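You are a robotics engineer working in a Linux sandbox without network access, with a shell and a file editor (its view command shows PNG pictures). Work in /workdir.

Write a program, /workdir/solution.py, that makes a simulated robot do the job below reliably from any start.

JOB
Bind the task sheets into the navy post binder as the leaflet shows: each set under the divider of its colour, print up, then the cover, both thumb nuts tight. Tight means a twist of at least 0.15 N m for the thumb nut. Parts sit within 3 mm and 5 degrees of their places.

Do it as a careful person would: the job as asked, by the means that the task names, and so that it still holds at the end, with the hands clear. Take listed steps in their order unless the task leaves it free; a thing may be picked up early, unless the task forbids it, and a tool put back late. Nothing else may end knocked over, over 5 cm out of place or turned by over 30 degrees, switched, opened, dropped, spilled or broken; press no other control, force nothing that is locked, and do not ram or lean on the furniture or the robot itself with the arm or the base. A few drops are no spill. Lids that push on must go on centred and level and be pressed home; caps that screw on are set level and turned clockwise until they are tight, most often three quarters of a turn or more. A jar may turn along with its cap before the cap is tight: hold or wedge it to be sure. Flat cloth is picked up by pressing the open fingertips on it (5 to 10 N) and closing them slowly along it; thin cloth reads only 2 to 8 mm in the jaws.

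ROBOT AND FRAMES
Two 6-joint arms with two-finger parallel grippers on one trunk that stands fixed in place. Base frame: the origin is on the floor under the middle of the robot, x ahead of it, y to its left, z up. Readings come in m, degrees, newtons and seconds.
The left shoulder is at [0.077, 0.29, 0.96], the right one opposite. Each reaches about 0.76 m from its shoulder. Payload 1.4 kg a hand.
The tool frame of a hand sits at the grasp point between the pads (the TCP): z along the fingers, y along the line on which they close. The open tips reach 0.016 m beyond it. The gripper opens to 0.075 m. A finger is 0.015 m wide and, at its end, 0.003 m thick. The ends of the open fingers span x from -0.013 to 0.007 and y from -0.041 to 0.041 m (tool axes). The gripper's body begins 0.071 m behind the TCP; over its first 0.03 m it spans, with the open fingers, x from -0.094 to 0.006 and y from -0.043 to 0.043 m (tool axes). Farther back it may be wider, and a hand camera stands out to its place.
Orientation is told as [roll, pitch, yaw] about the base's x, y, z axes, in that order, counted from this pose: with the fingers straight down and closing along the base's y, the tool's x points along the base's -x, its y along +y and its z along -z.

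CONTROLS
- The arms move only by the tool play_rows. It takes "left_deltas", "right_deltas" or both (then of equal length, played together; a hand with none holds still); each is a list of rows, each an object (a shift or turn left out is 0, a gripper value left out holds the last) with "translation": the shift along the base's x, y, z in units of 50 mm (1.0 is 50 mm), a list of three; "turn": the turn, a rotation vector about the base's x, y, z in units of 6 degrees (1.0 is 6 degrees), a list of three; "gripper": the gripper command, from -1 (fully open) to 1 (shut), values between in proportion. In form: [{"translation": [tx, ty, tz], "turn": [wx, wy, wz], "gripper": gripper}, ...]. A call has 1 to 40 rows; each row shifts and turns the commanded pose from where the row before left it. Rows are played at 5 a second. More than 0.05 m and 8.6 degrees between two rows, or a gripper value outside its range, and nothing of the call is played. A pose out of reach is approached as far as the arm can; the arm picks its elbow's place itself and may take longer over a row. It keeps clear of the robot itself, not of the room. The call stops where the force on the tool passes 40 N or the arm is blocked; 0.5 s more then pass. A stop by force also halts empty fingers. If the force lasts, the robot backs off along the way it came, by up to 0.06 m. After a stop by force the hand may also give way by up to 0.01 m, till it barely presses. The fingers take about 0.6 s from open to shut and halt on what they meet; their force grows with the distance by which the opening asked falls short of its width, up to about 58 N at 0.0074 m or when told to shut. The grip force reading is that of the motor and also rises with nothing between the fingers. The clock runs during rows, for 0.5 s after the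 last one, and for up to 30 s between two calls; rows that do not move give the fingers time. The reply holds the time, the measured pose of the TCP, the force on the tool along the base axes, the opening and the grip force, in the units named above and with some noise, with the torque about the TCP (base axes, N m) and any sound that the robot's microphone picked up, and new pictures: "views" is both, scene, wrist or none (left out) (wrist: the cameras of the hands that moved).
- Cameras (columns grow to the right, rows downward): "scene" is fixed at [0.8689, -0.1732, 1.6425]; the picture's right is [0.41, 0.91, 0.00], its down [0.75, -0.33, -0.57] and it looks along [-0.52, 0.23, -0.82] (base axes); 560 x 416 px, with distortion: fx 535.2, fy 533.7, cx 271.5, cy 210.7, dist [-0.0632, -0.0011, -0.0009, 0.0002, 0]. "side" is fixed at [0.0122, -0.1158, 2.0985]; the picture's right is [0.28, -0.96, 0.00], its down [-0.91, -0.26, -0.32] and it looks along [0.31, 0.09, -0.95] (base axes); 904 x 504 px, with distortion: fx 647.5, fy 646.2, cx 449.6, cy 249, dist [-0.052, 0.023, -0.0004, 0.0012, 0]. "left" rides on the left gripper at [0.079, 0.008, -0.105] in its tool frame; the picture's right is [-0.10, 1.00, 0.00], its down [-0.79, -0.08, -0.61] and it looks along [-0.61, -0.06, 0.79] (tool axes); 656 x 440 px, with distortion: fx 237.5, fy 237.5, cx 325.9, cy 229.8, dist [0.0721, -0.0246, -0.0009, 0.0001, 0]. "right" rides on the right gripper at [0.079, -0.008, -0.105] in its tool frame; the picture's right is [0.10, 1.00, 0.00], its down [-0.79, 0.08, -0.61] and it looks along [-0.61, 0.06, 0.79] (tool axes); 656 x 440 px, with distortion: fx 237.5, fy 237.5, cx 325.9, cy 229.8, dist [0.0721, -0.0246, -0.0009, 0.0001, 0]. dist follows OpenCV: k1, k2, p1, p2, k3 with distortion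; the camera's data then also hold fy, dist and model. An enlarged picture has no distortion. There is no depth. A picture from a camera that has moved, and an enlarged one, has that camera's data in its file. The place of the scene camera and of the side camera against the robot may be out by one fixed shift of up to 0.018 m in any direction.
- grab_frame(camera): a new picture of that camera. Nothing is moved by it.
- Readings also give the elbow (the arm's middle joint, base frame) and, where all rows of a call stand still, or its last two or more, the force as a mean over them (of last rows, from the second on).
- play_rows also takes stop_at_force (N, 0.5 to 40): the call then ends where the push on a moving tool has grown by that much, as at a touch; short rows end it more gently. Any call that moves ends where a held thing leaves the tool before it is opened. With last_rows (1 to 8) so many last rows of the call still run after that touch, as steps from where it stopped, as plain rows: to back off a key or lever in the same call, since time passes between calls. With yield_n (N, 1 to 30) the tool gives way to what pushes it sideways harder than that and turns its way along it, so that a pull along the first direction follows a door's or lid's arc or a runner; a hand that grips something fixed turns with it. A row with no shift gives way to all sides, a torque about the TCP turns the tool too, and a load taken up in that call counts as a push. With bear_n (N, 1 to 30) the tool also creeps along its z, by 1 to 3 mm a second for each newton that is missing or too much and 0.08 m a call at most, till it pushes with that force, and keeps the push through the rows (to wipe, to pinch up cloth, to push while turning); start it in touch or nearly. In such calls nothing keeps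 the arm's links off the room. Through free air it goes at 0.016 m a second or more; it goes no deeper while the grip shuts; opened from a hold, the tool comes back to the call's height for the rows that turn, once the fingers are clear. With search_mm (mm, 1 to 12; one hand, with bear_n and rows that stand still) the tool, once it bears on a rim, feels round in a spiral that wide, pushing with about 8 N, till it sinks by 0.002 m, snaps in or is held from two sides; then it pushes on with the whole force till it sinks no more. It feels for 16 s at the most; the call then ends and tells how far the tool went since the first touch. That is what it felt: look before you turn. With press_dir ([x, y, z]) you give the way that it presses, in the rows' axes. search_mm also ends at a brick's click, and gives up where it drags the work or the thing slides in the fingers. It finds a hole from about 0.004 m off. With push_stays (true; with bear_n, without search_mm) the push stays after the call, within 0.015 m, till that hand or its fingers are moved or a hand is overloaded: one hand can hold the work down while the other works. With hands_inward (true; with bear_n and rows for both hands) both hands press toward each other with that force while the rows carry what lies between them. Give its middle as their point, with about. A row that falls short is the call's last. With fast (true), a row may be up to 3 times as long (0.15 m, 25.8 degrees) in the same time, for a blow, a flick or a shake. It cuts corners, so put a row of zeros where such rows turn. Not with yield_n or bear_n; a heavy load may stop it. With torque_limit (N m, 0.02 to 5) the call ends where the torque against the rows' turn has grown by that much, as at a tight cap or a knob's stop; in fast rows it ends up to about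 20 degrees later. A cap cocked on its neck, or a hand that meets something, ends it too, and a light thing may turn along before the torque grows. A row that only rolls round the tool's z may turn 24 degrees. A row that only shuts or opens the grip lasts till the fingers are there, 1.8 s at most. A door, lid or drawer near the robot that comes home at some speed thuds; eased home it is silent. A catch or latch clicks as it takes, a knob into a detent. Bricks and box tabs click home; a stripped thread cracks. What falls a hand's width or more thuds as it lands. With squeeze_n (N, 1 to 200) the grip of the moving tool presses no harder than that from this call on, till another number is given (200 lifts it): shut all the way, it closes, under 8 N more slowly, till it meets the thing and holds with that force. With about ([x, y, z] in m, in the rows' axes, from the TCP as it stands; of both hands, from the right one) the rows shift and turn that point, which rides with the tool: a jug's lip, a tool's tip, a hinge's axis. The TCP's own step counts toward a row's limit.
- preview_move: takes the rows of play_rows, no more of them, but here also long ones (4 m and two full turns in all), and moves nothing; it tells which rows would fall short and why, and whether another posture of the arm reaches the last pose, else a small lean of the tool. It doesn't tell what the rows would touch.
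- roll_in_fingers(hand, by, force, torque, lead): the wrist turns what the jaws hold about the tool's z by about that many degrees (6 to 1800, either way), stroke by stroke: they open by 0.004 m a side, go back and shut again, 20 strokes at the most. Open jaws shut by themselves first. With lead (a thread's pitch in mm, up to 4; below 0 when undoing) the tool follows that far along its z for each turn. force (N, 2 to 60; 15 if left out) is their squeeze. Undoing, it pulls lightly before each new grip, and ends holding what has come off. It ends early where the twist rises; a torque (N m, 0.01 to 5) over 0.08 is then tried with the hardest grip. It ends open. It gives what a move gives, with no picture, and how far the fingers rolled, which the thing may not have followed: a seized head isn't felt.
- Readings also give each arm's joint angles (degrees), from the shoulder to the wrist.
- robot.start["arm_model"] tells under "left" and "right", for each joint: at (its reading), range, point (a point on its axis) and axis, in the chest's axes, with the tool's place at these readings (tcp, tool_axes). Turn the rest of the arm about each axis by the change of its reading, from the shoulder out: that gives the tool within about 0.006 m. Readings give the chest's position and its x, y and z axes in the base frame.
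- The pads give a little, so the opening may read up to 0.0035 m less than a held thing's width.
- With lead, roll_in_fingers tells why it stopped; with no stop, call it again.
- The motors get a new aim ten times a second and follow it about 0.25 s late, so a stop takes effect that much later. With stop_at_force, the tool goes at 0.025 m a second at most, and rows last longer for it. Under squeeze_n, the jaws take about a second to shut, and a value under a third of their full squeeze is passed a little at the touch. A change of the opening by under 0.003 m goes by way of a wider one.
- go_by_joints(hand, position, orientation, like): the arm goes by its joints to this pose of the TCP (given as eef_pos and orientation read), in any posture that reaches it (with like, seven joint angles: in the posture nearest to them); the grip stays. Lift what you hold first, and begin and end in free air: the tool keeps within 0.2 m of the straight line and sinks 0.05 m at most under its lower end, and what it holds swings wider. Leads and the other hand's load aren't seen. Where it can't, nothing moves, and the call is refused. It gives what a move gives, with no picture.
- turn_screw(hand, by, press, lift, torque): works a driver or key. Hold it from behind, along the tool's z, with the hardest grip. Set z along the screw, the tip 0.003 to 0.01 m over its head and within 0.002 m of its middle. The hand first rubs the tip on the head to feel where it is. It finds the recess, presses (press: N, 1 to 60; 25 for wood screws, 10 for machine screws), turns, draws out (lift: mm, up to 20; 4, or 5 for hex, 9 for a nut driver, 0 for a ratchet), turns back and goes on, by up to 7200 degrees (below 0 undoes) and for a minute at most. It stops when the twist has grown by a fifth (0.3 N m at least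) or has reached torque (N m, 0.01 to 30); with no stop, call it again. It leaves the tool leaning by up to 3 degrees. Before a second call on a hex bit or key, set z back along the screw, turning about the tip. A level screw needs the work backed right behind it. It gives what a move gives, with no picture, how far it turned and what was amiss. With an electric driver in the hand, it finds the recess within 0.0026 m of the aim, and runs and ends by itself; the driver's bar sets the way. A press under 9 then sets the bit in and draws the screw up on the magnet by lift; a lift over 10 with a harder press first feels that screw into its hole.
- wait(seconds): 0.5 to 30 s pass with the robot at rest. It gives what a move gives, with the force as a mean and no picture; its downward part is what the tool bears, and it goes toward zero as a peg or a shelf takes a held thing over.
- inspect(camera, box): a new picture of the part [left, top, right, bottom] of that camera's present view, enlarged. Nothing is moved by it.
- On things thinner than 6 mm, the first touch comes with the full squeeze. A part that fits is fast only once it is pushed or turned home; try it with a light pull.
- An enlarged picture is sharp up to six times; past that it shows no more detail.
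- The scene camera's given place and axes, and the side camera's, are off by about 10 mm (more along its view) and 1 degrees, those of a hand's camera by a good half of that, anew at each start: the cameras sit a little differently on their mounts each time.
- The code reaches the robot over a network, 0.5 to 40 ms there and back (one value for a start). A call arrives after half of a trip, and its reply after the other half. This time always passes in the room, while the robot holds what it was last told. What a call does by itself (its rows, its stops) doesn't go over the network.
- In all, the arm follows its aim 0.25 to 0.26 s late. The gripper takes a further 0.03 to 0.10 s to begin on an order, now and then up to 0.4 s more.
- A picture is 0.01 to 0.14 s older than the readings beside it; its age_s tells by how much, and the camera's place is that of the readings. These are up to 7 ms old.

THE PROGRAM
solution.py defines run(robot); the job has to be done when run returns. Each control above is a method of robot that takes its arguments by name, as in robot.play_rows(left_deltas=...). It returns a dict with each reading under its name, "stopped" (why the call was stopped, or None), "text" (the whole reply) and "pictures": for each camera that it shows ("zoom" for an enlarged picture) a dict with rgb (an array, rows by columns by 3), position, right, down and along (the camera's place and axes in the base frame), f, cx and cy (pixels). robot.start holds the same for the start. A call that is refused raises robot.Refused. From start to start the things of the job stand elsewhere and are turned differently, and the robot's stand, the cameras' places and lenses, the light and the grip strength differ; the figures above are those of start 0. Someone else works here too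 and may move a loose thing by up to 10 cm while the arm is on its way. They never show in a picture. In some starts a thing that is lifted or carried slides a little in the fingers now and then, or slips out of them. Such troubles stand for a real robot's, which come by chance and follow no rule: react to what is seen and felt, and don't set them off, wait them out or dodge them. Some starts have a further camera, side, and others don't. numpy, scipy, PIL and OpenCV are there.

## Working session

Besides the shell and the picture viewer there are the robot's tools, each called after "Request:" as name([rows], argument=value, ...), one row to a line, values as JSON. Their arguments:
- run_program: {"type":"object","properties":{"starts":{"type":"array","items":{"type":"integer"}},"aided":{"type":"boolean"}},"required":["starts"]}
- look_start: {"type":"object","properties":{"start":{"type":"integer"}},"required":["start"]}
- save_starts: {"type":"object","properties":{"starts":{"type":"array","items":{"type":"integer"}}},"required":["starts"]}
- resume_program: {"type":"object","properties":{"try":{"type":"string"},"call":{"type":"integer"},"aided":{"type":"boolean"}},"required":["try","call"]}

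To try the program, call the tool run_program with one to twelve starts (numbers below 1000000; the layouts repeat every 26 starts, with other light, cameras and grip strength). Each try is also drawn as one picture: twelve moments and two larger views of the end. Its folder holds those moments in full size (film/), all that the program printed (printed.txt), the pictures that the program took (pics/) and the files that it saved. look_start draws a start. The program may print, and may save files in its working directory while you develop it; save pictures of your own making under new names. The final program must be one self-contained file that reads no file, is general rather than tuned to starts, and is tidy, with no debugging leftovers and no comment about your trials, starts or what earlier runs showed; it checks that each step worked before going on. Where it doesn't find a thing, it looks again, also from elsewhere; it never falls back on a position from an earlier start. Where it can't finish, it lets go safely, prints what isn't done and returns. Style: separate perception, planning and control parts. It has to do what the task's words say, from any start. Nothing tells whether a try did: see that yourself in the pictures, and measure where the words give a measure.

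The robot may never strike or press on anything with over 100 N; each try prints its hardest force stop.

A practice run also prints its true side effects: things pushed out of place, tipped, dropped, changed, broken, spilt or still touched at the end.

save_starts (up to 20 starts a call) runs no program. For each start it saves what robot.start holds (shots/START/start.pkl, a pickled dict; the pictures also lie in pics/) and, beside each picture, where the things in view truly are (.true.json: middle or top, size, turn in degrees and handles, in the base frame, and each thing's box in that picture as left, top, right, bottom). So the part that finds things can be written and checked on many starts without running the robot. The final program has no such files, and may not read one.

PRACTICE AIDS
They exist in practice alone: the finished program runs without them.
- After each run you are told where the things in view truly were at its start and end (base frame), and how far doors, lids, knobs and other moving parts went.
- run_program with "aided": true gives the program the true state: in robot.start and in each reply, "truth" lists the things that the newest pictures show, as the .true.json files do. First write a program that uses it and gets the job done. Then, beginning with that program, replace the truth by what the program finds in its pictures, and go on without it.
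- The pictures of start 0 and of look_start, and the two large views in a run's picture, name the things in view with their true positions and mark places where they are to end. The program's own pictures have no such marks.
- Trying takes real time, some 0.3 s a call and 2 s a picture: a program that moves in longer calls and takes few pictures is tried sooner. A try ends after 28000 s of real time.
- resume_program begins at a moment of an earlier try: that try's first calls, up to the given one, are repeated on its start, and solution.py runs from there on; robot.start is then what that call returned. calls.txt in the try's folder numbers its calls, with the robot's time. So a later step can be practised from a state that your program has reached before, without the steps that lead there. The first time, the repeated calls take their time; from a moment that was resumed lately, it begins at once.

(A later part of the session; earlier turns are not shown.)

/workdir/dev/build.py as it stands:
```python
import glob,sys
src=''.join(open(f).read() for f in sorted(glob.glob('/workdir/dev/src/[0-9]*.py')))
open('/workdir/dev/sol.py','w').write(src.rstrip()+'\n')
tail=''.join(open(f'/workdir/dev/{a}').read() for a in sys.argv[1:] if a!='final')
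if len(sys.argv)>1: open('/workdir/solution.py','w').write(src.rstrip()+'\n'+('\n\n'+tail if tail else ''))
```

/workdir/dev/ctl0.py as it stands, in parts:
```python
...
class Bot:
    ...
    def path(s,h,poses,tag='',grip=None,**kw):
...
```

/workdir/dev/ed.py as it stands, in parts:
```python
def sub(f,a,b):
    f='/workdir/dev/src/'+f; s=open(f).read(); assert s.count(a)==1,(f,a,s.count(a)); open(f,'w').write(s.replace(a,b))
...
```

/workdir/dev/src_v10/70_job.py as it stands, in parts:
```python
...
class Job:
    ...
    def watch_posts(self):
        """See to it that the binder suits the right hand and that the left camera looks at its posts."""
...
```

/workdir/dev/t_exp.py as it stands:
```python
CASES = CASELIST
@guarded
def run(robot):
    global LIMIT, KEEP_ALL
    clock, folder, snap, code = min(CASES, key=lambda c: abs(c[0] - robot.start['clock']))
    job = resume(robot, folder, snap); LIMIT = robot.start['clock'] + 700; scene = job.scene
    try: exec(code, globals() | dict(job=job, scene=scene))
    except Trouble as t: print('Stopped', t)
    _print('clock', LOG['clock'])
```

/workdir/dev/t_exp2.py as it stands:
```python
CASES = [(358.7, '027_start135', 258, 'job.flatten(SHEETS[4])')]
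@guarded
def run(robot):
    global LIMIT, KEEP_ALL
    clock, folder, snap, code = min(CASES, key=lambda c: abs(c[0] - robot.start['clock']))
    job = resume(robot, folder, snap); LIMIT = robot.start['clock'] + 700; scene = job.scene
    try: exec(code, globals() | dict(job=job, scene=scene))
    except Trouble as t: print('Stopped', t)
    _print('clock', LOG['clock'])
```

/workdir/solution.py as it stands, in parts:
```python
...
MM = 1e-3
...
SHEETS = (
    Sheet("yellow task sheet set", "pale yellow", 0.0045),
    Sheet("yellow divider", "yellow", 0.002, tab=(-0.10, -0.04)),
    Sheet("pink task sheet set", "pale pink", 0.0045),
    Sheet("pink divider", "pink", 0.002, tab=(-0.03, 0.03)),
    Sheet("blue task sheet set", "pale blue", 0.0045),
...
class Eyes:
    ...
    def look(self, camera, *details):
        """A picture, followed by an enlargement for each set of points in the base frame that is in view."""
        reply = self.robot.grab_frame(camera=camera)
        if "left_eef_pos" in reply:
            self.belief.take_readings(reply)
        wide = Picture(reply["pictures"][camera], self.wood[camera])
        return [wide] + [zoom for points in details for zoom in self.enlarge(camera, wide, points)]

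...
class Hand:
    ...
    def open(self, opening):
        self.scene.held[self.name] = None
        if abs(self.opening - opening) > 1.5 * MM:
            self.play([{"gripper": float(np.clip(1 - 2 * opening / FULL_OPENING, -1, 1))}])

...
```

```bash
cd /workdir/dev; sed -n 322,420p src/70_job.py; grep -n "def stack_nudges" -A50 src/55_task.py; grep -n "def top_sheet" -A32 src/45_eyes.py
```

```text
    def flatten(self, sheet):
        """See that the last sheet lies flat on the posts, and nudge it off their ledges if it hangs."""
        nudges = itertools.cycle(stack_nudges(sheet))
        for attempt in range(7):
            self.watch_posts()
            hang = self.eyes.top_sheet("left", self.eyes.look("left", self.eyes.round_posts()))
            if hang is None:
                self.find(self.left, "binder")
            elif hang < min(2.0 + 0.3 * attempt, 3.0) * MM:
                return
            else:
                self.nudge_stack(*next(nudges))
                self.belief.slacken(sheet.name, hinge_step(SHEETS.index(sheet), hang))
        raise Trouble(f"the {sheet.name} does not lie flat on the posts")

    def nudge_stack(self, start, end):
        """Push with the left fingertips from one point to another, in the binder's frame."""
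        hand, binder = self.left, self.scene.pose("binder")
        self.rest(self.right)
        hand.shut()
        poses = pushing_poses(self.scene, move(binder, [start, end]))
        if poses is not None:
            hand.go_to(shift(0, 0, 0.035) @ poses[0])
            hand.slide(poses[0])
            hand.settle(poses[0], within=1.5 * MM, tries=2)
            hand.slide(poses[1], speed=0.02)
            hand.slide(poses[0], shift(0, 0, 0.05) @ poses[0])
            self.belief.loosen("binder", spread((4 * MM, 4 * MM, 0), (0, 0, 3 * DEG)))
        hand.open(NUT_OPENING)

    # ----- a sheet that has slid or fallen -----

    def recover_sheet(self, sheet):
        """Find a sheet that has fallen. Unless it is back in its slot or on the posts, get it into a hand."""
        scene = self.scene
        for _ in range(5):
            self.find_sheet(sheet)
            if sheet in scene.filed:
                return
            if is_threaded(scene, sheet):
                scene.fallen, scene.bound = [], scene.bound + 1
                return
            if pick := edge_pick(scene, sheet):
                return self.lift_sheet(sheet, pick)
            self.prop_sheet(sheet)
        raise Trouble(f"the {sheet.name} cannot be picked up")

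    def find_sheet(self, sheet):
        """Look for a sheet where it was last, where the fixed cameras see it, then along the desk."""
        scene, eyes = self.scene, self.eyes
        before = scene.pose(sheet.name)
        last = (before @ sheet.middle)[:3, 3]
        for hand in self.hands.values():
            hand.open(max(hand.opening, SHEET_OPENING))
        scene.fallen = []
        self.rest(self.right)
        slot = SLOTS[scene.slots[sheet.name]]
        if abs(move(inverse(scene.pose("sorter")), last)[1] - slot) < 0.03 and self.in_slot(sheet):
            return
        self.rest(self.left)
        for yaw, y in ((0, None), (-30, None), (30, None), (0, 0.35), (-30, 0.1), (0, -0.25)):
            point = eyes.hint(sheet.name) if y is None else np.array([(scene.front + scene.back) / 2, y, DESK_Z])
            point = np.r_[last[:2], DESK_Z] if point is None else point
            hand = self.left if point[1] > scene.pose("sorter")[1, 3] - 0.05 else self.right
            self.rest(self.hands[OTHER[hand.name]])
            if self.look_at(hand, point, distance=0.32, yaws=(yaw, yaw - 25, yaw + 25, yaw - 50, yaw + 50)):
                if eyes.find_fallen(hand.name, sheet, before):
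                    return
        if not self.in_slot(sheet):
            raise Trouble(f"the {sheet.name} is not to be found")

    def in_slot(self, sheet):
        """See whether a sheet has dropped back into its slot."""
        scene, last = self.scene, self.scene.pose(sheet.name)
        self.belief.place(sheet.name, sheet.in_sorter(scene.slots[sheet.name]),
                          IN_SLOT + spread((2 * MM, 0.02, 2 * MM), 2 * DEG), "sorter")
        scene.filed.append(sheet)
        self.look_at(self.right, move(scene.pose(sheet.name), [0.1, 0, 0]))
        if self.eyes.sheet("right", sheet, self.eyes.look("right"), share=0.7):
            return True
        scene.filed.remove(sheet)
        self.belief.place(sheet.name, last, spread(0.05, 30 * DEG))
        self.rest(self.right)
        return False

    def prop_sheet(self, sheet):
        """Pinch a sheet that lies flat between a hole and its short edge, and draw its spine onto the posts' tips."""
        hand, scene, eyes = self.left, self.scene, self.eyes
        grasp, steps = pinch_stroke(scene, sheet, prop_way(scene, sheet))
        if grasp is None:
            raise Trouble(f"the {sheet.name} lies out of reach")

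        def tool(height):
            return face_up(scene.pose(sheet.name)) @ shift(0, 0, height) @ grasp

        hole = POSTS[int(grasp[1, 3] > 0)]
        self.rest(self.right)
        hand.open(pinch_width(sheet) + 0.007)
        hand.go_to(tool(0.04))
158:def stack_nudges(sheet):
159-    """Pushes for a sheet that hangs, each as two points in the binder's frame: on its edges, then between the posts."""
160-    edges = [([0.004, side * sheet.half_length], [0, side]) for side in (-1, 1)] + [([sheet.spine, 0], [-1, 0])]
161-    nudges = [(np.r_[np.add(edge, 0.018 * np.array(out)), THREAD_FOOT - 0.003], np.r_[edge, THREAD_FOOT - 0.005])
162-              for edge, out in edges]
163-    return nudges + [([0.003, 0, POST_TOP + 0.005], [0.003, 0, THREAD_FOOT - 0.004])]
164-
165-
166-def pushing_poses(scene, points):
167-    """Poses of the shut left hand with its tips at two points and its rear away from the push, or None."""
168-    room, way = Room(scene, "left", without=("binder", "desk")), unit(points[1] - points[0])
169-    for tilt, yaw in grid(np.array([0, 15, 30]) * DEG, np.array([0, 30, -30, 60, -60, 90, -90, 120, -120]) * DEG):
170-        poses = [upright(*point, yaw, tilt) @ shift(0, 0, -TIP_Z) for point in points]
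171-        path = room.visit([shift(0, 0, 0.05) @ poses[0], *poses]) if poses[0][:3, 0] @ way > -0.2 else None
172-        if path is not None and room.clearance(path).min() > 0.006:
173-            return poses
174-    return None
175-
176-
177-def is_threaded(scene, sheet):
178-    """Whether a sheet has come down print up with both holes over the posts."""
179-    pose = scene.pose(sheet.name, "binder")
180-    holes = move(pose, POSTS) - POSTS
181-    return pose[2, 2] > 0.9 and np.abs(holes[:, :2]).max() < 3 * MM and holes[:, 2].max() < POST_TOP - 2 * MM
182-
183-
184-@dataclass
185-class Pick:
186-    """How a hand takes a fallen sheet by an edge. The poses are the tool's, in the sheet's frame."""
187-    hand: str
188-    grasp: np.ndarray
189-    opening: float
190-    beside: np.ndarray
191-    under: np.ndarray      # the lower finger is under the edge
192-    raised: np.ndarray     # the sheet has been hinged up to the slope of the fingers
193-
194-
195-def hook(sheet, hand, grasp, dip):
196-    """A pick with the fingers sloping against the sheet by an angle: above zero from the side of its print."""
197-    near, far, out = (sheet.fore, sheet.spine, 1) if hand == "right" else (sheet.spine, sheet.fore, -1)
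198-    hinge = shift(far, 0, 0) @ turn(0, -out * dip, 0) @ shift(-far, 0, 0)
199-    opening, edge = SHEET_OPENING + 0.03 * abs(np.sin(dip)), np.array([near, 0, 0])
200-    lift = np.sign(dip) * ((opening - sheet.thickness) / 2 - 0.004) * hinge[:3, 2]
201-    under = shift(*edge - move(hinge, edge) + lift) @ hinge @ grasp
202-    return Pick(hand, grasp, opening, shift(out * 0.05, 0, 0) @ under, under, hinge @ grasp)
203-
204-
205-def edge_pick(scene, sheet):
206-    """The best pick of a fallen sheet, or None if no finger fits under its long edges."""
207-    pose, picks = scene.pose(sheet.name), []
208-    for hand, depth, dip in itertools.product(HANDS, (0.006, -0.002), np.array([0, 12, 24, 36]) * DEG):
110:    def top_sheet(self, hand, pictures):
111-        """How far up the posts the last sheet hangs, or None if it is not seen on them."""
112-        belief, index = self.belief, self.scene.bound - 1
113-        name, before, ways = SHEETS[index].name, belief.saved(), []
114-        for hang in (THREAD_FOOT - POST_COLLAR - stack_top(index), 0.0):
115-            belief.place(name, bound_pose(index, hang), ON_POSTS, "binder")
116-            belief.slacken(name, hinge_step(index, 1.5 * MM))
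117-            if (self.measure(hand, name, bound_shape(index, hang), pictures, ["binder"], share=0.7, count=70)
118-                    and self.measure(hand, "binder", binder_shape(index + 1), pictures, share=0.55)):
119-                shapes = {name: bound_shape(index, hang), "binder": binder_shape(index + 1, plate=False)}
120-                merit = sum(self.fit(hand, *part, pictures, ["binder"]).strength for part in shapes.items())
121-                ways.append((merit - 0.03 * (hang > 0), belief.saved()))
122-            belief.restore(before)
123-        if not ways:
124-            return None
125-        belief.restore(max(ways, key=lambda way: way[0])[1])
126-        return (self.scene.pose(name, "binder") - bound_pose(index))[2, 3]
127-
128-    def binder(self, hand, pictures, posts=True):
129-        """Measure the binder by way of its top sheet, then by its plate and posts unless the cover hides them."""
130-        index = self.scene.bound - 1
131-        if index >= 0:
132-            name, shape = SHEETS[index].name, bound_shape(index)
133-            self.belief.loosen(name, spread((0.2 * MM, 0.2 * MM, 0), (0, 0, 0.1 * DEG)))
134-            self.belief.slacken(name, hinge_step(index, 0.5 * MM))
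135-            if index == len(SHEETS) - 1:
136-                return self.measure(hand, name, shape, pictures, ["binder"], count=70)
137-            self.measure(hand, name, shape, pictures, ["binder"], share=0.8, count=150)
138-        return self.measure(hand, "binder", binder_shape(index + 1, posts=posts), pictures, count=80)
139-
140-    def posts(self, hand, pictures):
141-        return self.measure(hand, "binder", binder_shape(self.scene.bound, plate=False), pictures, count=25)
142-
```

```bash
cd /workdir/dev; cat src/00_head.py; cat src/60_ctl.py
```

```text
"""Binds the task sheets into the navy post binder.

The sheets stand spine down in the sorter and are told apart by their colours. The left hand
turns the binder by one of its posts so that it faces the right arm, then holds its camera over
the posts. The right hand takes each sheet from the sorter, brings its holes over the posts under
that camera and lowers it. The left hand screws on the thumb nuts until they stop its wrist.
Every step is checked in a picture or by the grip; what has slid or fallen is found and taken anew.

Parts: the work, geometry, kinematics, estimation, perception, planning, control, the job.
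Lengths are in metres, angles in radians, poses are 4 x 4 matrices.
"""
import functools
import itertools
from contextlib import suppress
from dataclasses import dataclass

import cv2
import numpy as np
from scipy.ndimage import gaussian_filter1d
from scipy.optimize import linear_sum_assignment
from scipy.spatial.transform import Rotation

MM = 1e-3
DEG = np.pi / 180
HANDS = ("left", "right")
OTHER = {"left": "right", "right": "left"}


class Trouble(Exception):
    """A step did not work."""


class Slipped(Trouble):
    """What a hand carried has left its fingers."""


# =============================================================================================
# The work
#
# A sheet's frame lies midway between its holes, in its middle plane: x to the fore edge, y to
# the top of the page, z out of the print. The binder's frame has the same axes and lies on the
# desk between the posts. The sorter's frame lies on the desk under its middle, x along the slots.
# =============================================================================================

DESK_Z = 0.75
PLATE = (np.array([-0.018, -0.110, 0.0]), np.array([0.152, 0.110, 0.0033]))
POSTS = np.array([[0.0, -0.04, 0.0], [0.0, 0.04, 0.0]])
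POST_RADIUS, POST_COLLAR, POST_TOP = 0.0025, 0.0011, 0.0344
POST_BOX = np.array([[-POST_RADIUS, -POST_RADIUS, 0], [POST_RADIUS, POST_RADIUS, POST_TOP]])
THREAD_FOOT, TIP_RADIUS = 0.0254, 0.0015     # a post narrows at a ledge, and has a flat top
HOLE_RADIUS = 0.00325
NUT_RADIUS, NUT_HEIGHT = 0.0125, 0.014
NUT_FACE, NUT_HUB, NUT_BORE = 0.0121, 0.0075, 0.00284   # radii
NUT_WHEEL = 0.010                            # the height of the knurled wheel, which stands on the hub
NUT_BOX = (-np.array([NUT_RADIUS, NUT_RADIUS, NUT_HEIGHT / 2]), np.array([NUT_RADIUS, NUT_RADIUS, NUT_HEIGHT / 2]))
SORTER_BASE = (np.array([-0.105, -0.135, 0.0]), np.array([0.105, 0.135, 0.006]))
SORTER_WALLS = (np.array([-0.062, -0.122, 0.0]), np.array([0.062, 0.078, 0.052]))
SLOTS = -0.114 + 0.031 * np.arange(7)        # y of the sorter's walls; a sheet stands against each
BEAM = (np.array([-0.2, -0.43, 0.82]), np.array([0.16, 0.43, 0.89]))     # carries the arms
TRUNK = (np.array([-0.2, -0.436, 0.0]), BEAM[1] + 0.006)                 # the arms keep out of this
LEAFLET_LEAN, LEAFLET_TOP, CLUTTER_TOP = 20 * DEG, 1.02, 0.86            # what stands at the desk's rear


@dataclass(frozen=True)
class Sheet:
    name: str
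    colour: str
    thickness: float
    spine: float = -0.012   # x of the two long edges
    fore: float = 0.136
    half_length: float = 0.105
    tab: tuple = ()         # y from, y to

    @property
    def body(self):
        half = self.thickness / 2
        return (np.array([self.spine, -self.half_length, -half]),
                np.array([self.fore, self.half_length, half]))

    @property
    def middle(self):
        return shift((self.spine + self.fore) / 2, 0, 0)

    @property
    def boxes(self):
        if not self.tab:
            return [self.body]
        half = self.thickness / 2
        return [self.body, (np.array([self.fore, self.tab[0], -half]),
                            np.array([self.fore + 0.014, self.tab[1], half]))]

    def in_sorter(self, slot):
        """Its pose in a slot of the sorter: spine down, print to the left."""
        axes = np.array([[0.0, 1.0, 0.0], [0.0, 0.0, 1.0], [1.0, 0.0, 0.0]])
        return frame(axes, [0.0, SLOTS[slot] - self.thickness / 2, SORTER_BASE[1][2] - self.spine])


# In the order of the leaflet, from the bottom up.
SHEETS = (
    Sheet("yellow task sheet set", "pale yellow", 0.0045),
    Sheet("yellow divider", "yellow", 0.002, tab=(-0.10, -0.04)),
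    Sheet("pink task sheet set", "pale pink", 0.0045),
    Sheet("pink divider", "pink", 0.002, tab=(-0.03, 0.03)),
    Sheet("blue task sheet set", "pale blue", 0.0045),
    Sheet("blue divider", "blue", 0.002, tab=(0.04, 0.10)),
    Sheet("navy binder cover", "navy", 0.003, spine=-0.018, fore=0.152, half_length=0.110),
)
SHEET_NAMED = {sheet.name: sheet for sheet in SHEETS}
ANY_SHEET = Sheet("sheet", "paper", 0.003)


def stack_top(count):
    """Height over the desk of the binder with so many sheets in it."""
    return PLATE[1][2] + sum(sheet.thickness for sheet in SHEETS[:count])


def bound_pose(index, hang=0.0):
    """Pose of a sheet in the binder's frame. It rests on its fore edge, and its holes may hang so far up the posts."""
    sheet = SHEETS[index]
    return (shift(sheet.fore, 0, stack_top(index) + sheet.thickness / 2) @ turn(0, (POST_COLLAR + hang) / sheet.fore, 0)
            @ shift(-sheet.fore, 0, 0))


def hinge_step(index, hang):
    return to_step(inverse(bound_pose(index)) @ bound_pose(index, hang))


# =============================================================================================
# Geometry
# =============================================================================================

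def frame(axes=None, origin=(0.0, 0.0, 0.0)):
    pose = np.eye(4)
    if axes is not None:
        pose[:3, :3] = axes
    pose[:3, 3] = origin
    return pose


def shift(x, y, z):
    return frame(None, (x, y, z))


def turn(x, y, z):
    """The turn given by a rotation vector."""
    return frame(cv2.Rodrigues(np.array([x, y, z], float))[0])


def on_desk(x, y, yaw):
    return shift(x, y, DESK_Z) @ turn(0, 0, yaw)


def inverse(pose):
    return frame(pose[:3, :3].T, -pose[:3, :3].T @ pose[:3, 3])


def to_pose(step):
    """A shift and a rotation vector, six numbers, as a pose."""
    return shift(*step[:3]) @ turn(*step[3:])


def to_poses(steps):
    count = steps.shape[:-1]
    poses = np.tile(np.eye(4), count + (1, 1))
    poses[..., :3, :3] = Rotation.from_rotvec(steps[..., 3:].reshape(-1, 3)).as_matrix().reshape(count + (3, 3))
    poses[..., :3, 3] = steps[..., :3]
    return poses


def to_step(pose):
    return np.r_[pose[:3, 3], Rotation.from_matrix(pose[:3, :3]).as_rotvec()]


def move(pose, points):
    return np.asarray(points) @ pose[:3, :3].T + pose[:3, 3]


def yaw_of(pose):
    return np.arctan2(pose[1, 0], pose[0, 0])


def wrap(angle):
    return (angle + np.pi) % (2 * np.pi) - np.pi


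def unit(vectors):
    return vectors / np.maximum(np.linalg.norm(vectors, axis=-1, keepdims=True), 1e-12)


def corners(box):
    return np.array(list(itertools.product(*zip(*box))))


def box_distance(points, pose, box):
    """Distance of points from a box, below zero inside it."""
    local = move(inverse(pose), points)
    beyond = np.maximum(box[0] - local, local - box[1])
    return np.linalg.norm(np.maximum(beyond, 0), axis=-1) + np.minimum(beyond.max(-1), 0)


def between(start, end, share):
    """A pose on the straight way from one to another."""
    twist = Rotation.from_matrix(end[:3, :3] @ start[:3, :3].T).as_rotvec()
    return frame(turn(*share * twist)[:3, :3] @ start[:3, :3], start[:3, 3] + share * (end[:3, 3] - start[:3, 3]))


def grid(*axes):
    return np.stack(np.meshgrid(*axes, indexing="ij"), -1).reshape(-1, len(axes))


def outline(box, margin=0.0, counts=(8, 10)):
    """Points (x, y) round a box as seen from above."""
    low, high = box[0][:2] - margin, box[1][:2] + margin
    shares = grid(*(np.linspace(0, 1, count) for count in counts))
    return low + (high - low) * shares[np.abs(shares - 0.5).max(1) == 0.5]


PLATE_MIDDLE = shift(*(PLATE[0] + PLATE[1]) / 2 * [1, 1, 0])


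def spread(shift_sigma, turn_sigma):
    """Six standard deviations of a pose, each triple given whole or as one number."""
    return np.r_[np.broadcast_to(shift_sigma, 3), np.broadcast_to(turn_sigma, 3)]


# =============================================================================================
# Control
# =============================================================================================

ROW_SHIFT, ROW_TURN = 0.05, 6 * DEG     # the units of play_rows
LONGEST_LEAD = 0.03                     # of the command over an arm that is free to follow
TOUCH = 20                              # N; the joints' friction alone does not read so high


def to_rows(poses):
    return [{"translation": ((b[:3, 3] - a[:3, 3]) / ROW_SHIFT).tolist(),
             "turn": (Rotation.from_matrix(b[:3, :3] @ a[:3, :3].T).as_rotvec() / ROW_TURN).tolist()}
            for a, b in zip(poses, poses[1:])]


class Hand:
    """Moves one arm to where the belief says it truly has to be."""

    def __init__(self, robot, scene, name):
        self.robot, self.scene, self.name = robot, scene, name
        self.belief, self.arm = scene.belief, scene.belief.arms[name]
        self.command = self.reading     # the pose last commanded
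        self.force = 0.0

    @property
    def pose(self):
        return self.belief.pose(self.name)

    @property
    def reading(self):
        """The tool's pose as the motors tell it."""
        return self.arm.forward(self.belief.joints[self.name])

    @property
    def opening(self):
        return self.belief.opening[self.name]

    def room(self, **options):
        return Room(self.scene, self.name, **options)

    def play(self, rows, **options):
        """Returns why the rows were stopped, or None."""
        try:
            reply = self.robot.play_rows(**{f"{self.name}_deltas": rows}, **options)
        except self.robot.Refused as refusal:
            self.command = self.reading
            raise Trouble(f"the {self.name} arm refused a move: {refusal}") from None
        self.belief.take_readings(reply)
        self.force = np.linalg.norm(reply[f"{self.name}_ft_force"])
        if reply["stopped"]:
            self.command = self.reading
            load = self.scene.held[self.name]
            if load and "left the tool" in reply["stopped"]:
                self.scene.held[self.name] = None
                self.belief.hang(load, None, spread(0.05, 30 * DEG))
                raise Slipped(f"the {load} slipped out of the fingers")
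        return reply["stopped"]

    def follow(self, path, speed, keep_corners=False, **options):
        """Play a way in true joint angles, keeping the command's present lead. Returns why it stopped, or None."""
        motors = np.array([self.belief.joints[self.name]] + [self.belief.motor_joints(self.name, at) for at in path])
        poses = self.arm.forward(np.linspace(motors[:-1], motors[1:], 9))
        strides = 8 * np.diff(poses, axis=0)
        counts = 1e-6 + np.max([np.linalg.norm(strides[..., :3, 3], axis=2).max(0) / (speed / 5),
                                np.linalg.norm(strides[..., :3, :3], axis=(2, 3)).max(0) / np.sqrt(2) / (7.5 * DEG),
                                np.abs(np.diff(motors, axis=0)).max(1) / (speed * 25 * DEG)], 0)
        marks = np.r_[0, np.cumsum(np.ceil(counts) if keep_corners else counts)]
        samples = np.linspace(0, marks[-1], int(np.ceil(marks[-1])) + 1)
        poses = self.arm.forward(np.array([np.interp(samples, marks, joint) for joint in motors.T]).T)
        self.command = frame(poses[-1, :3, :3] @ poses[0, :3, :3].T @ self.command[:3, :3],
                             (poses[-1] - poses[0] + self.command)[:3, 3])
        rows = to_rows(poses)
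        for first in range(0, len(rows), 40):
            stopped = self.play(rows[first:first + 40], **options)
            if stopped:
                return stopped
        return self.unwind()

    def unwind(self):
        """If the arm has been held up far short of its command, take the command back to it, and say so."""
        if np.linalg.norm((self.reading - self.command)[:3, 3]) < LONGEST_LEAD:
            return None
        self.play(to_rows([between(self.command, self.reading, share) for share in np.linspace(0, 1, 9)]))
        self.command = self.reading
        return "held up"

    def travel(self, goal, path=None):
        """Go through free air to true joint angles."""
        stopped = self.follow((self.room().route(goal) if path is None else path)[1:], 0.18, keep_corners=True)
        if stopped or np.linalg.norm(self.pose[:3, 3] - self.arm.forward(goal)[:3, 3]) > 0.02:
            raise Trouble(f"the {self.name} arm did not get through: {stopped or 'it fell short'}")
        self.command = self.reading

    def go_to(self, pose):
        joints = self.room().reach(pose)
        if joints is None:
            raise Trouble(f"a pose is out of the {self.name} arm's reach")
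        self.travel(joints)

    def try_slide(self, *poses, speed=0.06, **options):
        """Go straight through tool poses. Returns why it was stopped, or None."""
        room = self.room(alone=True)
        room.margin = np.full(6, 0.5 * DEG)
        path = room.line([self.pose, *poses], room.here)
        if path is None:
            raise Trouble(f"a pose is out of the {self.name} arm's reach")
        return self.follow(path[1:], speed, **options)

    def slide(self, *poses, speed=0.06):
        stopped = self.try_slide(*poses, speed=speed)
        if stopped:
            raise Trouble(f"the {self.name} hand was {stopped}")

    def rise(self, height):
        """Go straight up, as far toward that height as the arm reaches."""
        for share in (1.0, 0.6, 0.3):
            if self.room(alone=True).reach(shift(0, 0, share * height) @ self.pose) is not None:
                return self.slide(shift(0, 0, share * height) @ self.pose, speed=0.08)

    def settle(self, pose, point=(0.0, 0.0, TIP_Z), within=0.5 * MM, tries=4):
        """Work off the lag of the joints until a point of the tool is where the pose puts it, or it meets something."""
        for left in reversed(range(tries + 1)):
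            if self.force > TOUCH:
                return self.slide(self.pose @ shift(0, 0, -3 * MM))
            miss = np.linalg.norm(move(self.pose, point) - move(pose, point))
            if not left or (miss < within and np.linalg.norm(to_step(inverse(pose) @ self.pose)[3:]) < 0.6 * DEG):
                return
            self.slide(pose)

    def open(self, opening):
        self.scene.held[self.name] = None
        if abs(self.opening - opening) > 1.5 * MM:
            self.play([{"gripper": float(np.clip(1 - 2 * opening / FULL_OPENING, -1, 1))}])

    def shut(self, thinnest=-1.0, thickest=1.0, squeeze=200):
        """Grip, by default as hard as the hand can, and tell if what is between the fingers is that thick."""
        for _ in range(2):
            if not self.play([{"gripper": 1.0}], squeeze_n=squeeze):
                break
        return thinnest < self.opening < thickest

    def carry(self, name, sigmas):
        self.belief.hang(name, self.name, sigmas)
        self.scene.held[self.name] = name
```

```bash
cd /workdir/dev; cat exp.py; cat hook.py | head -120; ls /workdir; ls /workdir/runs 2>/dev/null | tail -15
```

```text
# usage: exp.py run:snap:code ...
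import sys,glob,subprocess
C=[]
for a in sys.argv[1:]:
    r,n,code=a.split(':',2); f=glob.glob(f'/workdir/runs/{r}*')[0]
    t=[float(l.split()[1]) for l in open(f+'/log.txt') if l.split()[0]==n and 'snap' in l][0]; C.append((t,f.split('/')[-1],int(n),code))
open('/workdir/dev/t_exp2.py','w').write(open('/workdir/dev/t_exp.py').read().replace('CASELIST',repr(C)))
subprocess.run('python3 build.py hook.py t_lib.py t_exp2.py',shell=True,cwd='/workdir/dev'); print([c[:3] for c in C])
# ---- development only ----
import sys, os, pickle, time
np.set_printoptions(linewidth=200, suppress=True, precision=2)
def fmt(T): s = to_step(T); return np.r_[s[:3] * 1e3, s[3:] / DEG].round(1)
LOG = dict(n=0, truth={}, calls=0, clock=0.0, depth=0)
_print = print
def say(*a):
    with open('log.txt', 'a') as f: _print(f"{LOG['calls']:4d} {LOG['clock']:6.1f} " + ' ' * LOG['depth'], *a, file=f)
def print(*a): _print(*a); say('PRINT', *a)
def overlay(pic, shape, pose, screen):
    im = (255 * (pic.rgb[..., ::-1] / 255.) ** (1 / 1.3)).astype(np.uint8).copy()
    p = Probe(pic, shape, pose, screen, 6)
    if p.count:
        f, s = p.nearest(np.zeros(p.count), 1.2)
        for u, ff, ss in zip(pic.project(move(pose, p.points)), f, s):
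            cv2.circle(im, tuple((u * 16).astype(int)), 9, (0, 255, 0) if abs(ff) < 1.2 and ss > 0.06 else (0, 0, 255), -1, cv2.LINE_AA, 4)
    return im
_fit, _measure = fit_shape, Eyes.measure
def fit_shape(pictures, shape, guess, cov, screen, *a, **k):
    f = _fit(pictures, shape, guess, cov, screen, *a, **k); LOG['last'] = (pictures, shape, guess, cov, screen, f); LOG.setdefault('first', (guess, cov)); return f
def pack(pictures): return [dict(rgb=p.rgb.astype(np.uint8), f=p.focal[0], fy=p.focal[1], cx=p.centre[0], cy=p.centre[1], dist=p.distortion) for p in pictures]
def state_of(scene):
    return (scene.__dict__ | {'belief': None, 'filed': [s.name for s in scene.filed], 'fallen': [s.name for s in scene.fallen]}, scene.belief.__dict__ | {'arms': None})
def measure(self, hand, name, *a, **k):
    LOG.pop('first', None); before = self.scene.pose(name, hand + ' camera'); state = pickle.dumps(state_of(self.scene))
    seen = _measure(self, hand, name, *a, **k); pictures, shape, guess, cov, screen, f = LOG['last']; n = LOG['n'] = LOG['n'] + 1
    say(f'm{n} {hand} {name}: {bool(seen)} {f.share:.2f} {f.strength:.2f} {f.count} d', fmt(inverse(before) @ f.pose))
    os.makedirs('m', exist_ok=True)
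    cv2.imwrite(f'm/{n}.jpg', np.hstack([np.pad(overlay(p, shape, f.pose, screen), ((0, 80), (0, 0), (0, 0)))[:440] for p in pictures]), [1, 85])
    if not seen or KEEP_ALL:
        pickle.dump(dict(hand=hand, name=name, pics=pack(pictures), wood=pictures[0].wood, guess=LOG['first'][0], cov=LOG['first'][1], screen=(screen.boxes, screen.centres, screen.radii), pose=f.pose, seen=seen, share=f.share, state=state), open(f'm/{n}.pkl', 'wb'))
    return seen
Eyes.measure = measure
KEEP_ALL = False
LIMIT = 1500
class Spy:
    def __init__(s, robot): s.robot = robot; s.start = robot.start; s.Refused = robot.Refused; s.note(robot.start)
    def note(s, r):
        LOG['clock'] = r.get('clock', LOG['clock']); LOG['reply'] = r if 'left_eef_pos' in r else LOG.get('reply')
        for t in r.get('truth') or []: LOG['truth'].setdefault(t['name'], []).append(t)
    def __getattr__(s, k):
        def call(**a):
            r = getattr(s.robot, k)(**a); LOG['calls'] += 1; s.note(r)
            if LOG['clock'] > LIMIT: raise RuntimeError('limit')
            if r.get('stopped'): say('STOP', k, r['stopped'][:200])
            if r.get('sound'): say('SOUND', r['sound'])
            return r
        return call
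def short(x): return list(x.values()) if isinstance(x, dict) else (x.hand, fmt(x.grasp).tolist(), round(x.opening, 3)) if isinstance(x, Pick) else tuple(map(short, x)) if isinstance(x, tuple) else round(float(x), 3) if isinstance(x, float) else 'pic' if isinstance(x, Picture) else getattr(x, 'name', None) or (np.round(x, 3).tolist() if isinstance(x, np.ndarray) and x.size <= 3 else '.' if isinstance(x, (np.ndarray, list)) else x)
def trace(cls, name, after=None):
    f = getattr(cls, name)
    def g(self, *a, **k):
        say('>', name, *map(short, a)); LOG['depth'] += 1
        try:
            r = f(self, *a, **k)
            if r is not None or after: say('=', short(r), after(self, *a) if after else '')
            return r
        except Trouble as t: say('!', t); raise
        finally: LOG['depth'] -= 1
    g.__name__ = name; setattr(cls, name, g)
for _n in [n for n in vars(Job) if not n.startswith('_') and n not in 'do persist rest undone hole_miss nut_miss steer see_binder see_held_nut see_sheet see_screwed_nut'.split()]: trace(Job, _n)
for _n in 'find_sorter find_binder hint top_sheet slots'.split(): trace(Eyes, _n)
_find_nuts = Eyes.find_nuts
def find_nuts(self, *a, **k):
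    for n in _find_nuts(self, *a, **k): say('found', n, fmt(self.scene.pose(n))[:3], 'tilt', round(np.arccos(self.scene.pose(n)[2, 2]) / DEG)); yield n
Eyes.find_nuts = find_nuts
trace(Eyes, 'desk')
def true_now(name): t = LOG['truth'].get(name, [{}])[-1]; return [t.get(k) for k in ('centre', 'yaw', 'tilt')]
trace(Eyes, 'find_fallen', lambda e, h, s, _: f"{fmt(e.scene.pose(s.name) @ s.middle)} true {true_now(s.name)}")
_spot = Eyes.spot
def spot(self, camera, name, picture):
    r = _spot(self, camera, name, picture); say('spot', camera, name, round(r[0][0], 2), fmt(r[0][1]))
    if name in SHEET_NAMED:
        os.makedirs('m', exist_ok=True); pickle.dump(dict(camera=camera, name=name, pic=pack([picture])[0], wood=picture.wood, state=pickle.dumps(state_of(self.scene)), true=true_now(name), got=r[0]), open(f"m/spot{LOG['calls']}.pkl", 'wb'))
    return r
Eyes.spot = spot
trace(Hand, 'shut', lambda h, *a: f'{h.name} {h.opening * 1e3:.1f} F {h.force:.0f}')
_hole_miss, _nut_miss = Job.hole_miss, Job.nut_miss
def hole_miss(self, sheet): m = _hole_miss(self, sheet); say('holes', (m * 1e3).round(1).tolist(), 'F', LOG['reply']['right_ft_force']); return m
def nut_miss(self, name, post): m = _nut_miss(self, name, post); say('nut', (m * 1e3).round(1), 'F', LOG['reply']['left_ft_force'], 'T', LOG['reply']['left_wrist_torque']); return m
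Job.hole_miss, Job.nut_miss = hole_miss, nut_miss
def snapshot(job, name):
    os.makedirs('snap', exist_ok=True)
    if not os.path.exists('snap/start.pkl'): pickle.dump(dict(job.eyes.robot.start), open('snap/start.pkl', 'wb'))
    pickle.dump((*state_of(job.scene), job.eyes.wood, {h: x.command for h, x in job.hands.items()}, LOG['calls'], LOG['n'], {k: v for k, v in job.__dict__.items() if k not in 'scene belief eyes hands left right'.split()}), open(f"snap/{LOG['calls']}.pkl", 'wb')); say('snap', name)
def restore(robot, folder, call):
    sc, b, wood, hands, LOG['calls'], LOG['n'], more = pickle.load(open(f'{folder}/snap/{call}.pkl', 'rb')); now = robot.start; robot.start = pickle.load(open(f'{folder}/snap/start.pkl', 'rb')); job = Job(robot)
    job.belief.__dict__.update({k: v for k, v in b.items() if k != 'arms'}); job.scene.__dict__.update({k: v for k, v in sc.items() if k != 'belief'}); job.scene.filed = [s for s in SHEETS if s.name in sc['filed']]; job.scene.fallen = [s for s in SHEETS if s.name in sc.get('fallen', ())]; job.eyes.wood = wood; job.__dict__.update(more)
    job.scene.slots = job.scene.slots or dict(zip(SHEET_NAMED, [3, 0, 1, 6, 5, 2, 4]))
    for h, c in hands.items(): job.hands[h].command = c if c.ndim == 2 else job.hands[h].arm.forward(c)
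    if 'left_eef_pos' in now: job.belief.take_readings(now)
    return job
def snapping(cls, name):
    f = getattr(cls, name)
    def g(self, *a, **k): snapshot(self, name); return f(self, *a, **k)
    g.__name__ = name; setattr(cls, name, g)
for _n in 'bind_sheet fasten tighten seat_nut finish find_sheet prop_sheet lift_sheet hand_over'.split(): snapping(Job, _n)
_run = run
def run(robot):
    try: _run(Spy(robot))
    except Exception:
        import traceback; say(traceback.format_exc()); _print(traceback.format_exc().splitlines()[-1])
    _print('calls', LOG['calls'], 'clock', LOG['clock'])
dev
out
pics
runs
shots
solution.py
start0
039_start167
039_start170
039_start171
040_start172
040_start173
040_start174
040_start175
040_start176
040_start177
040_start178
040_start179
040_start180
040_start181
040_start182
040_start187
```

```bash
cd /workdir/dev; cat t_exp.py t_lib.py; for f in ../runs/0{38,39,40}_*; do echo -n "$(basename $f) "; awk '/> flatten navy/{f=1} f&&/> top_sheet/{g=1} g&&/ = /{printf "%s ", $4; g=0} /> fasten/{f=0}' $f/log.txt; grep -m1 "snap fasten" $f/log.txt | awk '{printf " snap %s ", $1}'; echo; done
```

```text
CASES = CASELIST
@guarded
def run(robot):
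    global LIMIT, KEEP_ALL
    clock, folder, snap, code = min(CASES, key=lambda c: abs(c[0] - robot.start['clock']))
    job = resume(robot, folder, snap); LIMIT = robot.start['clock'] + 700; scene = job.scene
    try: exec(code, globals() | dict(job=job, scene=scene))
    except Trouble as t: print('Stopped', t)
    _print('clock', LOG['clock'])

def truth(job,name,tag,hand='left'):
    LOG['truth'].pop(name,None); job.eyes.robot.grab_frame(camera='scene'); t=LOG['truth'].get(name,[{}])[-1]
    r=LOG['reply']; say('TRUTH',tag,[t.get(k) for k in ('centre','yaw','tilt')],'believed',fmt(job.scene.pose(name)@SHEET_NAMED[name].middle),'open',r[hand+'_opening'],'F',r[hand+'_ft_force'],'grip',r[hand+'_grip_force'],'tip',(move(job.hands[hand].pose,[0.005,0,TIP_Z])*1e3).round(1))
def resume(robot,folder,call,real=None):
    job=restore(Spy(robot),'/workdir/runs/'+folder,call); job.left.command = job.left.reading; job.right.command = job.right.reading; LOG['calls']=real or call; return job
def see(job,sheet,point=None):
    eyes=job.eyes; job.look_at(job.left,eyes.hint(sheet.name) if point is None else point,distance=0.3); _print('found',eyes.find_fallen('left',sheet),fmt(job.scene.pose(sheet.name))); truth(job,sheet.name,'seen')
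def watch(job,sheet,*names):
    """truth after each of these Hand methods"""
    for n in names:
        def wrap_(n,f):
            def g(self,*a,**k):
                r=f(self,*a,**k); truth(job,sheet.name,n,self.name); return r
            setattr(Hand,n,g)
        wrap_(n,getattr(Hand,n))
def guarded(f):
    def run(robot):
        try: f(robot)
        except Exception:
            import traceback; say(traceback.format_exc()); _print(traceback.format_exc().splitlines()[-1])
    return run
def forces(job, hand='left', film=False):
    f=Hand.play
    def g(self,rows,**k):
        try: return f(self,rows,**k)
        finally:
            r=LOG['reply']; say('play',self.name,len(rows),'F',r[self.name+'_ft_force'],'T',r[self.name+'_wrist_torque'],'open',r[self.name+'_opening'],'grip',r[self.name+'_grip_force'],'tip',(move(self.pose,[0,0,TIP_Z])*1e3).round(1))
            if film:
                p=job.eyes.robot.inspect(camera=hand,box=[230,140,430,274])['pictures']['zoom']['rgb']; os.makedirs('m',exist_ok=True); cv2.imwrite(f"m/f{LOG['calls']}.jpg",np.asarray(p)[...,::-1])
    Hand.play=g
038_start148 0.0  snap 255 
038_start149 -0.0  snap 266 
038_start150 -0.001  snap 260 
038_start151 0.0  snap 272 
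038_start152 -0.0  snap 251 
038_start153 -0.0  snap 256 
038_start154 -0.0  snap 253 
038_start155 -0.0  snap 268 
038_start156 0.0  snap 259 
038_start164 -0.0  snap 257 
038_start168 0.0  snap 278 
038_start169 -0.0  snap 392 
039_start157 -0.001  snap 265 
039_start158 -0.0  snap 254 
039_start159 0.0  snap 268 
039_start160 -0.001  snap 299 
039_start161 0.001 
039_start162 0.0  snap 248 
039_start163 0.0  snap 301 
039_start165 0.0  snap 276 
039_start166 -0.0  snap 259 
039_start167 0.002  snap 256 
039_start170 0.0  snap 251 
039_start171 -0.001  snap 255 
040_start172 0.001  snap 283 
040_start173 0.0  snap 263 
040_start174 0.001  snap 297 
040_start175 -0.0  snap 253 
040_start176 -0.0  snap 255 
040_start177 0.0  snap 255 
040_start178 0.002  snap 270 
040_start179 0.002  snap 283 
040_start180 -0.0  snap 251 
040_start181 -0.0  snap 244 
040_start182 0.001  snap 288 
040_start187 -0.0  snap 281 
```

```bash
cd /workdir/dev; CODE='
sheet=SHEETS[-1]
def meas(tag):
    job.watch_posts(); h=job.eyes.top_sheet("left", job.eyes.look("left", job.eyes.round_posts())); t=LOG["truth"].get(sheet.name,[{}])[-1]
    _print(tag, None if h is None else round(h*1e3,2), fmt(scene.pose(sheet.name,"binder")), [t.get(k) for k in ("centre","yaw","tilt")], LOG["clock"])
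meas("before")
for k in (0,1):
    job.nudge_stack(*stack_nudges(sheet)[k]); meas(f"nudge{k}")
'; python3 exp.py "040_start178:270:$CODE" "040_start182:288:$CODE" "040_start179:283:$CODE" "039_start167:256:$CODE"
```

```text
[(374.4, '040_start178', 270), (404.7, '040_start182', 288), (418.8, '040_start179', 283), (350.1, '039_start167', 256)]
```

Request:
resume_program(try="040_start178", call=270, aided=true)

```text
start 178: the program ran to its end; ended at 411 s after 25 calls; force stops 0; side effects: none; picture: runs/041_start178/film.png
truly, at the start (base frame, m): navy post binder middle [0.407, 0.129, 0.767], turned -96.0 degrees; yellow task sheet set middle [0.441, -0.149, 0.83], turned -76.0 degrees; yellow divider middle [0.438, -0.241, 0.837], turned 89.0 degrees; pink task sheet set middle [0.439, -0.211, 0.83], turned -76.0 degrees; pink divider middle [0.443, -0.055, 0.837], turned 89.0 degrees; blue task sheet set middle [0.442, -0.087, 0.83], turned -76.0 degrees; blue divider middle [0.44, -0.179, 0.837], turned 89.0 degrees; navy binder cover middle [0.442, -0.118, 0.841], turned -77.0 degrees; thumb nut middle [0.305, -0.078, 0.757], turned -54.0 degrees; thumb nut middle [0.531, -0.022, 0.763], turned -85.0 degrees; desk sorter middle [0.441, -0.126, 0.776], turned -91.0 degrees; glue stick cap middle [0.59, -0.19, 0.831], turned -90.0 degrees; glue stick middle [0.59, -0.19, 0.793], turned -90.0 degrees; highlighter middle [0.562, -0.363, 0.759], turned 177.0 degrees; binder leaflet middle [0.667, 0.119, 0.883], turned -91.0 degrees; marker pen middle [0.602, -0.353, 0.759], turned 3.0 degrees
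truly, at the end (base frame, m): navy post binder middle [0.424, 0.38, 0.767], turned -93.0 degrees; yellow task sheet set middle [0.424, 0.384, 0.756], turned -93.0 degrees; yellow divider middle [0.424, 0.377, 0.759], turned -93.0 degrees; pink task sheet set middle [0.424, 0.385, 0.763], turned -94.0 degrees; pink divider middle [0.424, 0.377, 0.766], turned -93.0 degrees; blue task sheet set middle [0.424, 0.384, 0.769], turned -93.0 degrees; blue divider middle [0.424, 0.377, 0.772], turned -93.0 degrees; navy binder cover middle [0.424, 0.379, 0.775], turned -93.0 degrees; thumb nut middle [0.305, -0.078, 0.757], turned -54.0 degrees; thumb nut middle [0.531, -0.022, 0.763], turned -85.0 degrees; highlighter cap middle [0.559, -0.411, 0.759], turned 178.0 degrees; highlighter middle [0.562, -0.363, 0.759], turned 177.0 degrees; marker pen cap middle [0.604, -0.401, 0.759], turned 2.0 degrees; binder leaflet middle [0.667, 0.119, 0.883], turned -91.0 degrees; marker pen middle [0.602, -0.353, 0.759], turned 3.0 degrees; glue stick cap middle [0.59, -0.19, 0.831], turned -90.0 degrees
truly, parts that move: stapler arm turns from 0 (shut) to 9 (open) degrees: -0 at the start, -0 to -0 on the way, -0 at the end
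before 1.54 [ 0.8 -0.8 26.9 -0.1  1.2 -0.1] [[0.424, 0.379, 0.776], -94.0, 1] 374.4
nudge0 0.52 [ 0.8  0.2 25.9 -0.2  0.7  0.1] [[0.425, 0.379, 0.775], -94.0, 0] 393.1
nudge1 -0.5 [ 0.7 -0.4 24.9 -0.1  0.4  0. ] [[0.424, 0.379, 0.775], -93.0, 0] 410.8
clock 410.8
```

Request:
resume_program(try="040_start182", call=288, aided=true)

```text
start 182: the program ran to its end; ended at 443 s after 28 calls; force stops 0; side effects: none; picture: runs/042_start182/film.png
truly, at the start (base frame, m): navy post binder middle [0.425, 0.195, 0.767], turned 83.0 degrees; yellow task sheet set middle [0.42, -0.123, 0.83], turned -86.0 degrees; yellow divider middle [0.42, -0.215, 0.837], turned 90.0 degrees; pink task sheet set middle [0.42, -0.185, 0.83], turned -85.0 degrees; pink divider middle [0.42, -0.029, 0.837], turned 90.0 degrees; blue task sheet set middle [0.42, -0.061, 0.83], turned -89.0 degrees; blue divider middle [0.42, -0.153, 0.837], turned 90.0 degrees; navy binder cover middle [0.42, -0.092, 0.841], turned -85.0 degrees; thumb nut middle [0.507, 0.045, 0.758], turned 148.0 degrees; thumb nut middle [0.454, -0.306, 0.757], turned -38.0 degrees; desk sorter middle [0.42, -0.1, 0.776], turned -90.0 degrees; highlighter cap middle [0.56, -0.361, 0.759], turned 178.0 degrees; binder leaflet middle [0.68, 0.155, 0.883], turned -90.0 degrees; highlighter middle [0.562, -0.313, 0.759], turned 177.0 degrees; marker pen cap middle [0.604, -0.351, 0.759], turned 2.0 degrees; glue stick cap middle [0.59, -0.14, 0.831], turned -90.0 degrees
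truly, at the end (base frame, m): navy post binder middle [0.425, 0.388, 0.767], turned -87.0 degrees; yellow task sheet set middle [0.424, 0.392, 0.756], turned -87.0 degrees; yellow divider middle [0.425, 0.385, 0.759], turned -87.0 degrees; pink task sheet set middle [0.424, 0.392, 0.763], turned -87.0 degrees; pink divider middle [0.425, 0.385, 0.766], turned -87.0 degrees; blue task sheet set middle [0.424, 0.392, 0.769], turned -87.0 degrees; blue divider middle [0.425, 0.385, 0.772], turned -87.0 degrees; navy binder cover middle [0.425, 0.387, 0.775], turned -87.0 degrees; thumb nut middle [0.507, 0.045, 0.758], turned 148.0 degrees; thumb nut middle [0.454, -0.306, 0.757], turned -38.0 degrees; highlighter cap middle [0.56, -0.361, 0.759], turned 178.0 degrees; highlighter middle [0.562, -0.313, 0.759], turned 177.0 degrees; marker pen cap middle [0.604, -0.351, 0.759], turned 2.0 degrees; binder leaflet middle [0.68, 0.155, 0.883], turned -90.0 degrees; marker pen middle [0.602, -0.303, 0.759], turned 3.0 degrees; desk sorter middle [0.42, -0.1, 0.776], turned -90.0 degrees
before 2.1 [ 0.7 -0.4 27.5 -0.1  1.5 -0.2] [[0.425, 0.387, 0.776], -87.0, 1] 404.7
nudge0 1.61 [ 0.8  0.4 27.  -0.1  1.2 -0. ] [[0.426, 0.387, 0.776], -87.0, 1] 424.2
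nudge1 -0.47 [ 0.9 -0.4 24.9 -0.   0.6  0. ] [[0.425, 0.387, 0.775], -87.0, 0] 442.6
clock 442.6
```

```bash
cd /workdir/dev; cat > e50.py <<'EOF'
import sys; sys.path.insert(0,'/workdir/dev')
from ed import *
sub('70_job.py','''        for attempt in range(7):
            self.watch_posts()
''','''        for allowed in allowed_hangs(sheet):
            self.watch_posts()
''')
sub('70_job.py','elif hang < min(2.0 + 0.3 * attempt, 3.0) * MM:','elif hang < allowed:')
sub('55_task.py','''def stack_nudges(sheet):
''','''def allowed_hangs(sheet):
    """By how much a sheet may seem to hang, look after look. The ledges hold the cover up by only a little."""
    if sheet is SHEETS[-1]:
        return np.array([0.4, 0.4, 1.2, 2.0, 2.5, 3.0, 3.0]) * MM
    return np.array([2.0, 2.3, 2.6, 2.9, 3.0, 3.0, 3.0]) * MM


def stack_nudges(sheet):
''')
EOF
cat ed.py; python3 e50.py; diff -r src src_v10; python3 build.py hook.py; python3 -c "import ast;ast.parse(open('/workdir/solution.py').read())"; cp -r src src_v11
```

```text
def sub(f,a,b):
    f='/workdir/dev/src/'+f; s=open(f).read(); assert s.count(a)==1,(f,a,s.count(a)); open(f,'w').write(s.replace(a,b))
def cut(f,a,b,new):
    """replace from the start of a up to (not including) b"""
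    f='/workdir/dev/src/'+f; s=open(f).read(); assert s.count(a)==1,(f,a,s.count(a)); i=s.index(a); j=s.index(b,i+len(a)) if b else len(s); open(f,'w').write(s[:i]+new+s[j:])
diff -r src/55_task.py src_v10/55_task.py
158,164d157
< def allowed_hangs(sheet):
<     """By how much a sheet may seem to hang, look after look. The ledges hold the cover up by only a little."""
<     if sheet is SHEETS[-1]:
<         return np.array([0.4, 0.4, 1.2, 2.0, 2.5, 3.0, 3.0]) * MM
<     return np.array([2.0, 2.3, 2.6, 2.9, 3.0, 3.0, 3.0]) * MM
< 
< 
diff -r src/70_job.py src_v10/70_job.py
325c325
<         for allowed in allowed_hangs(sheet):
---
>         for attempt in range(7):
330c330
<             elif hang < allowed:
---
>             elif hang < min(2.0 + 0.3 * attempt, 3.0) * MM:
```

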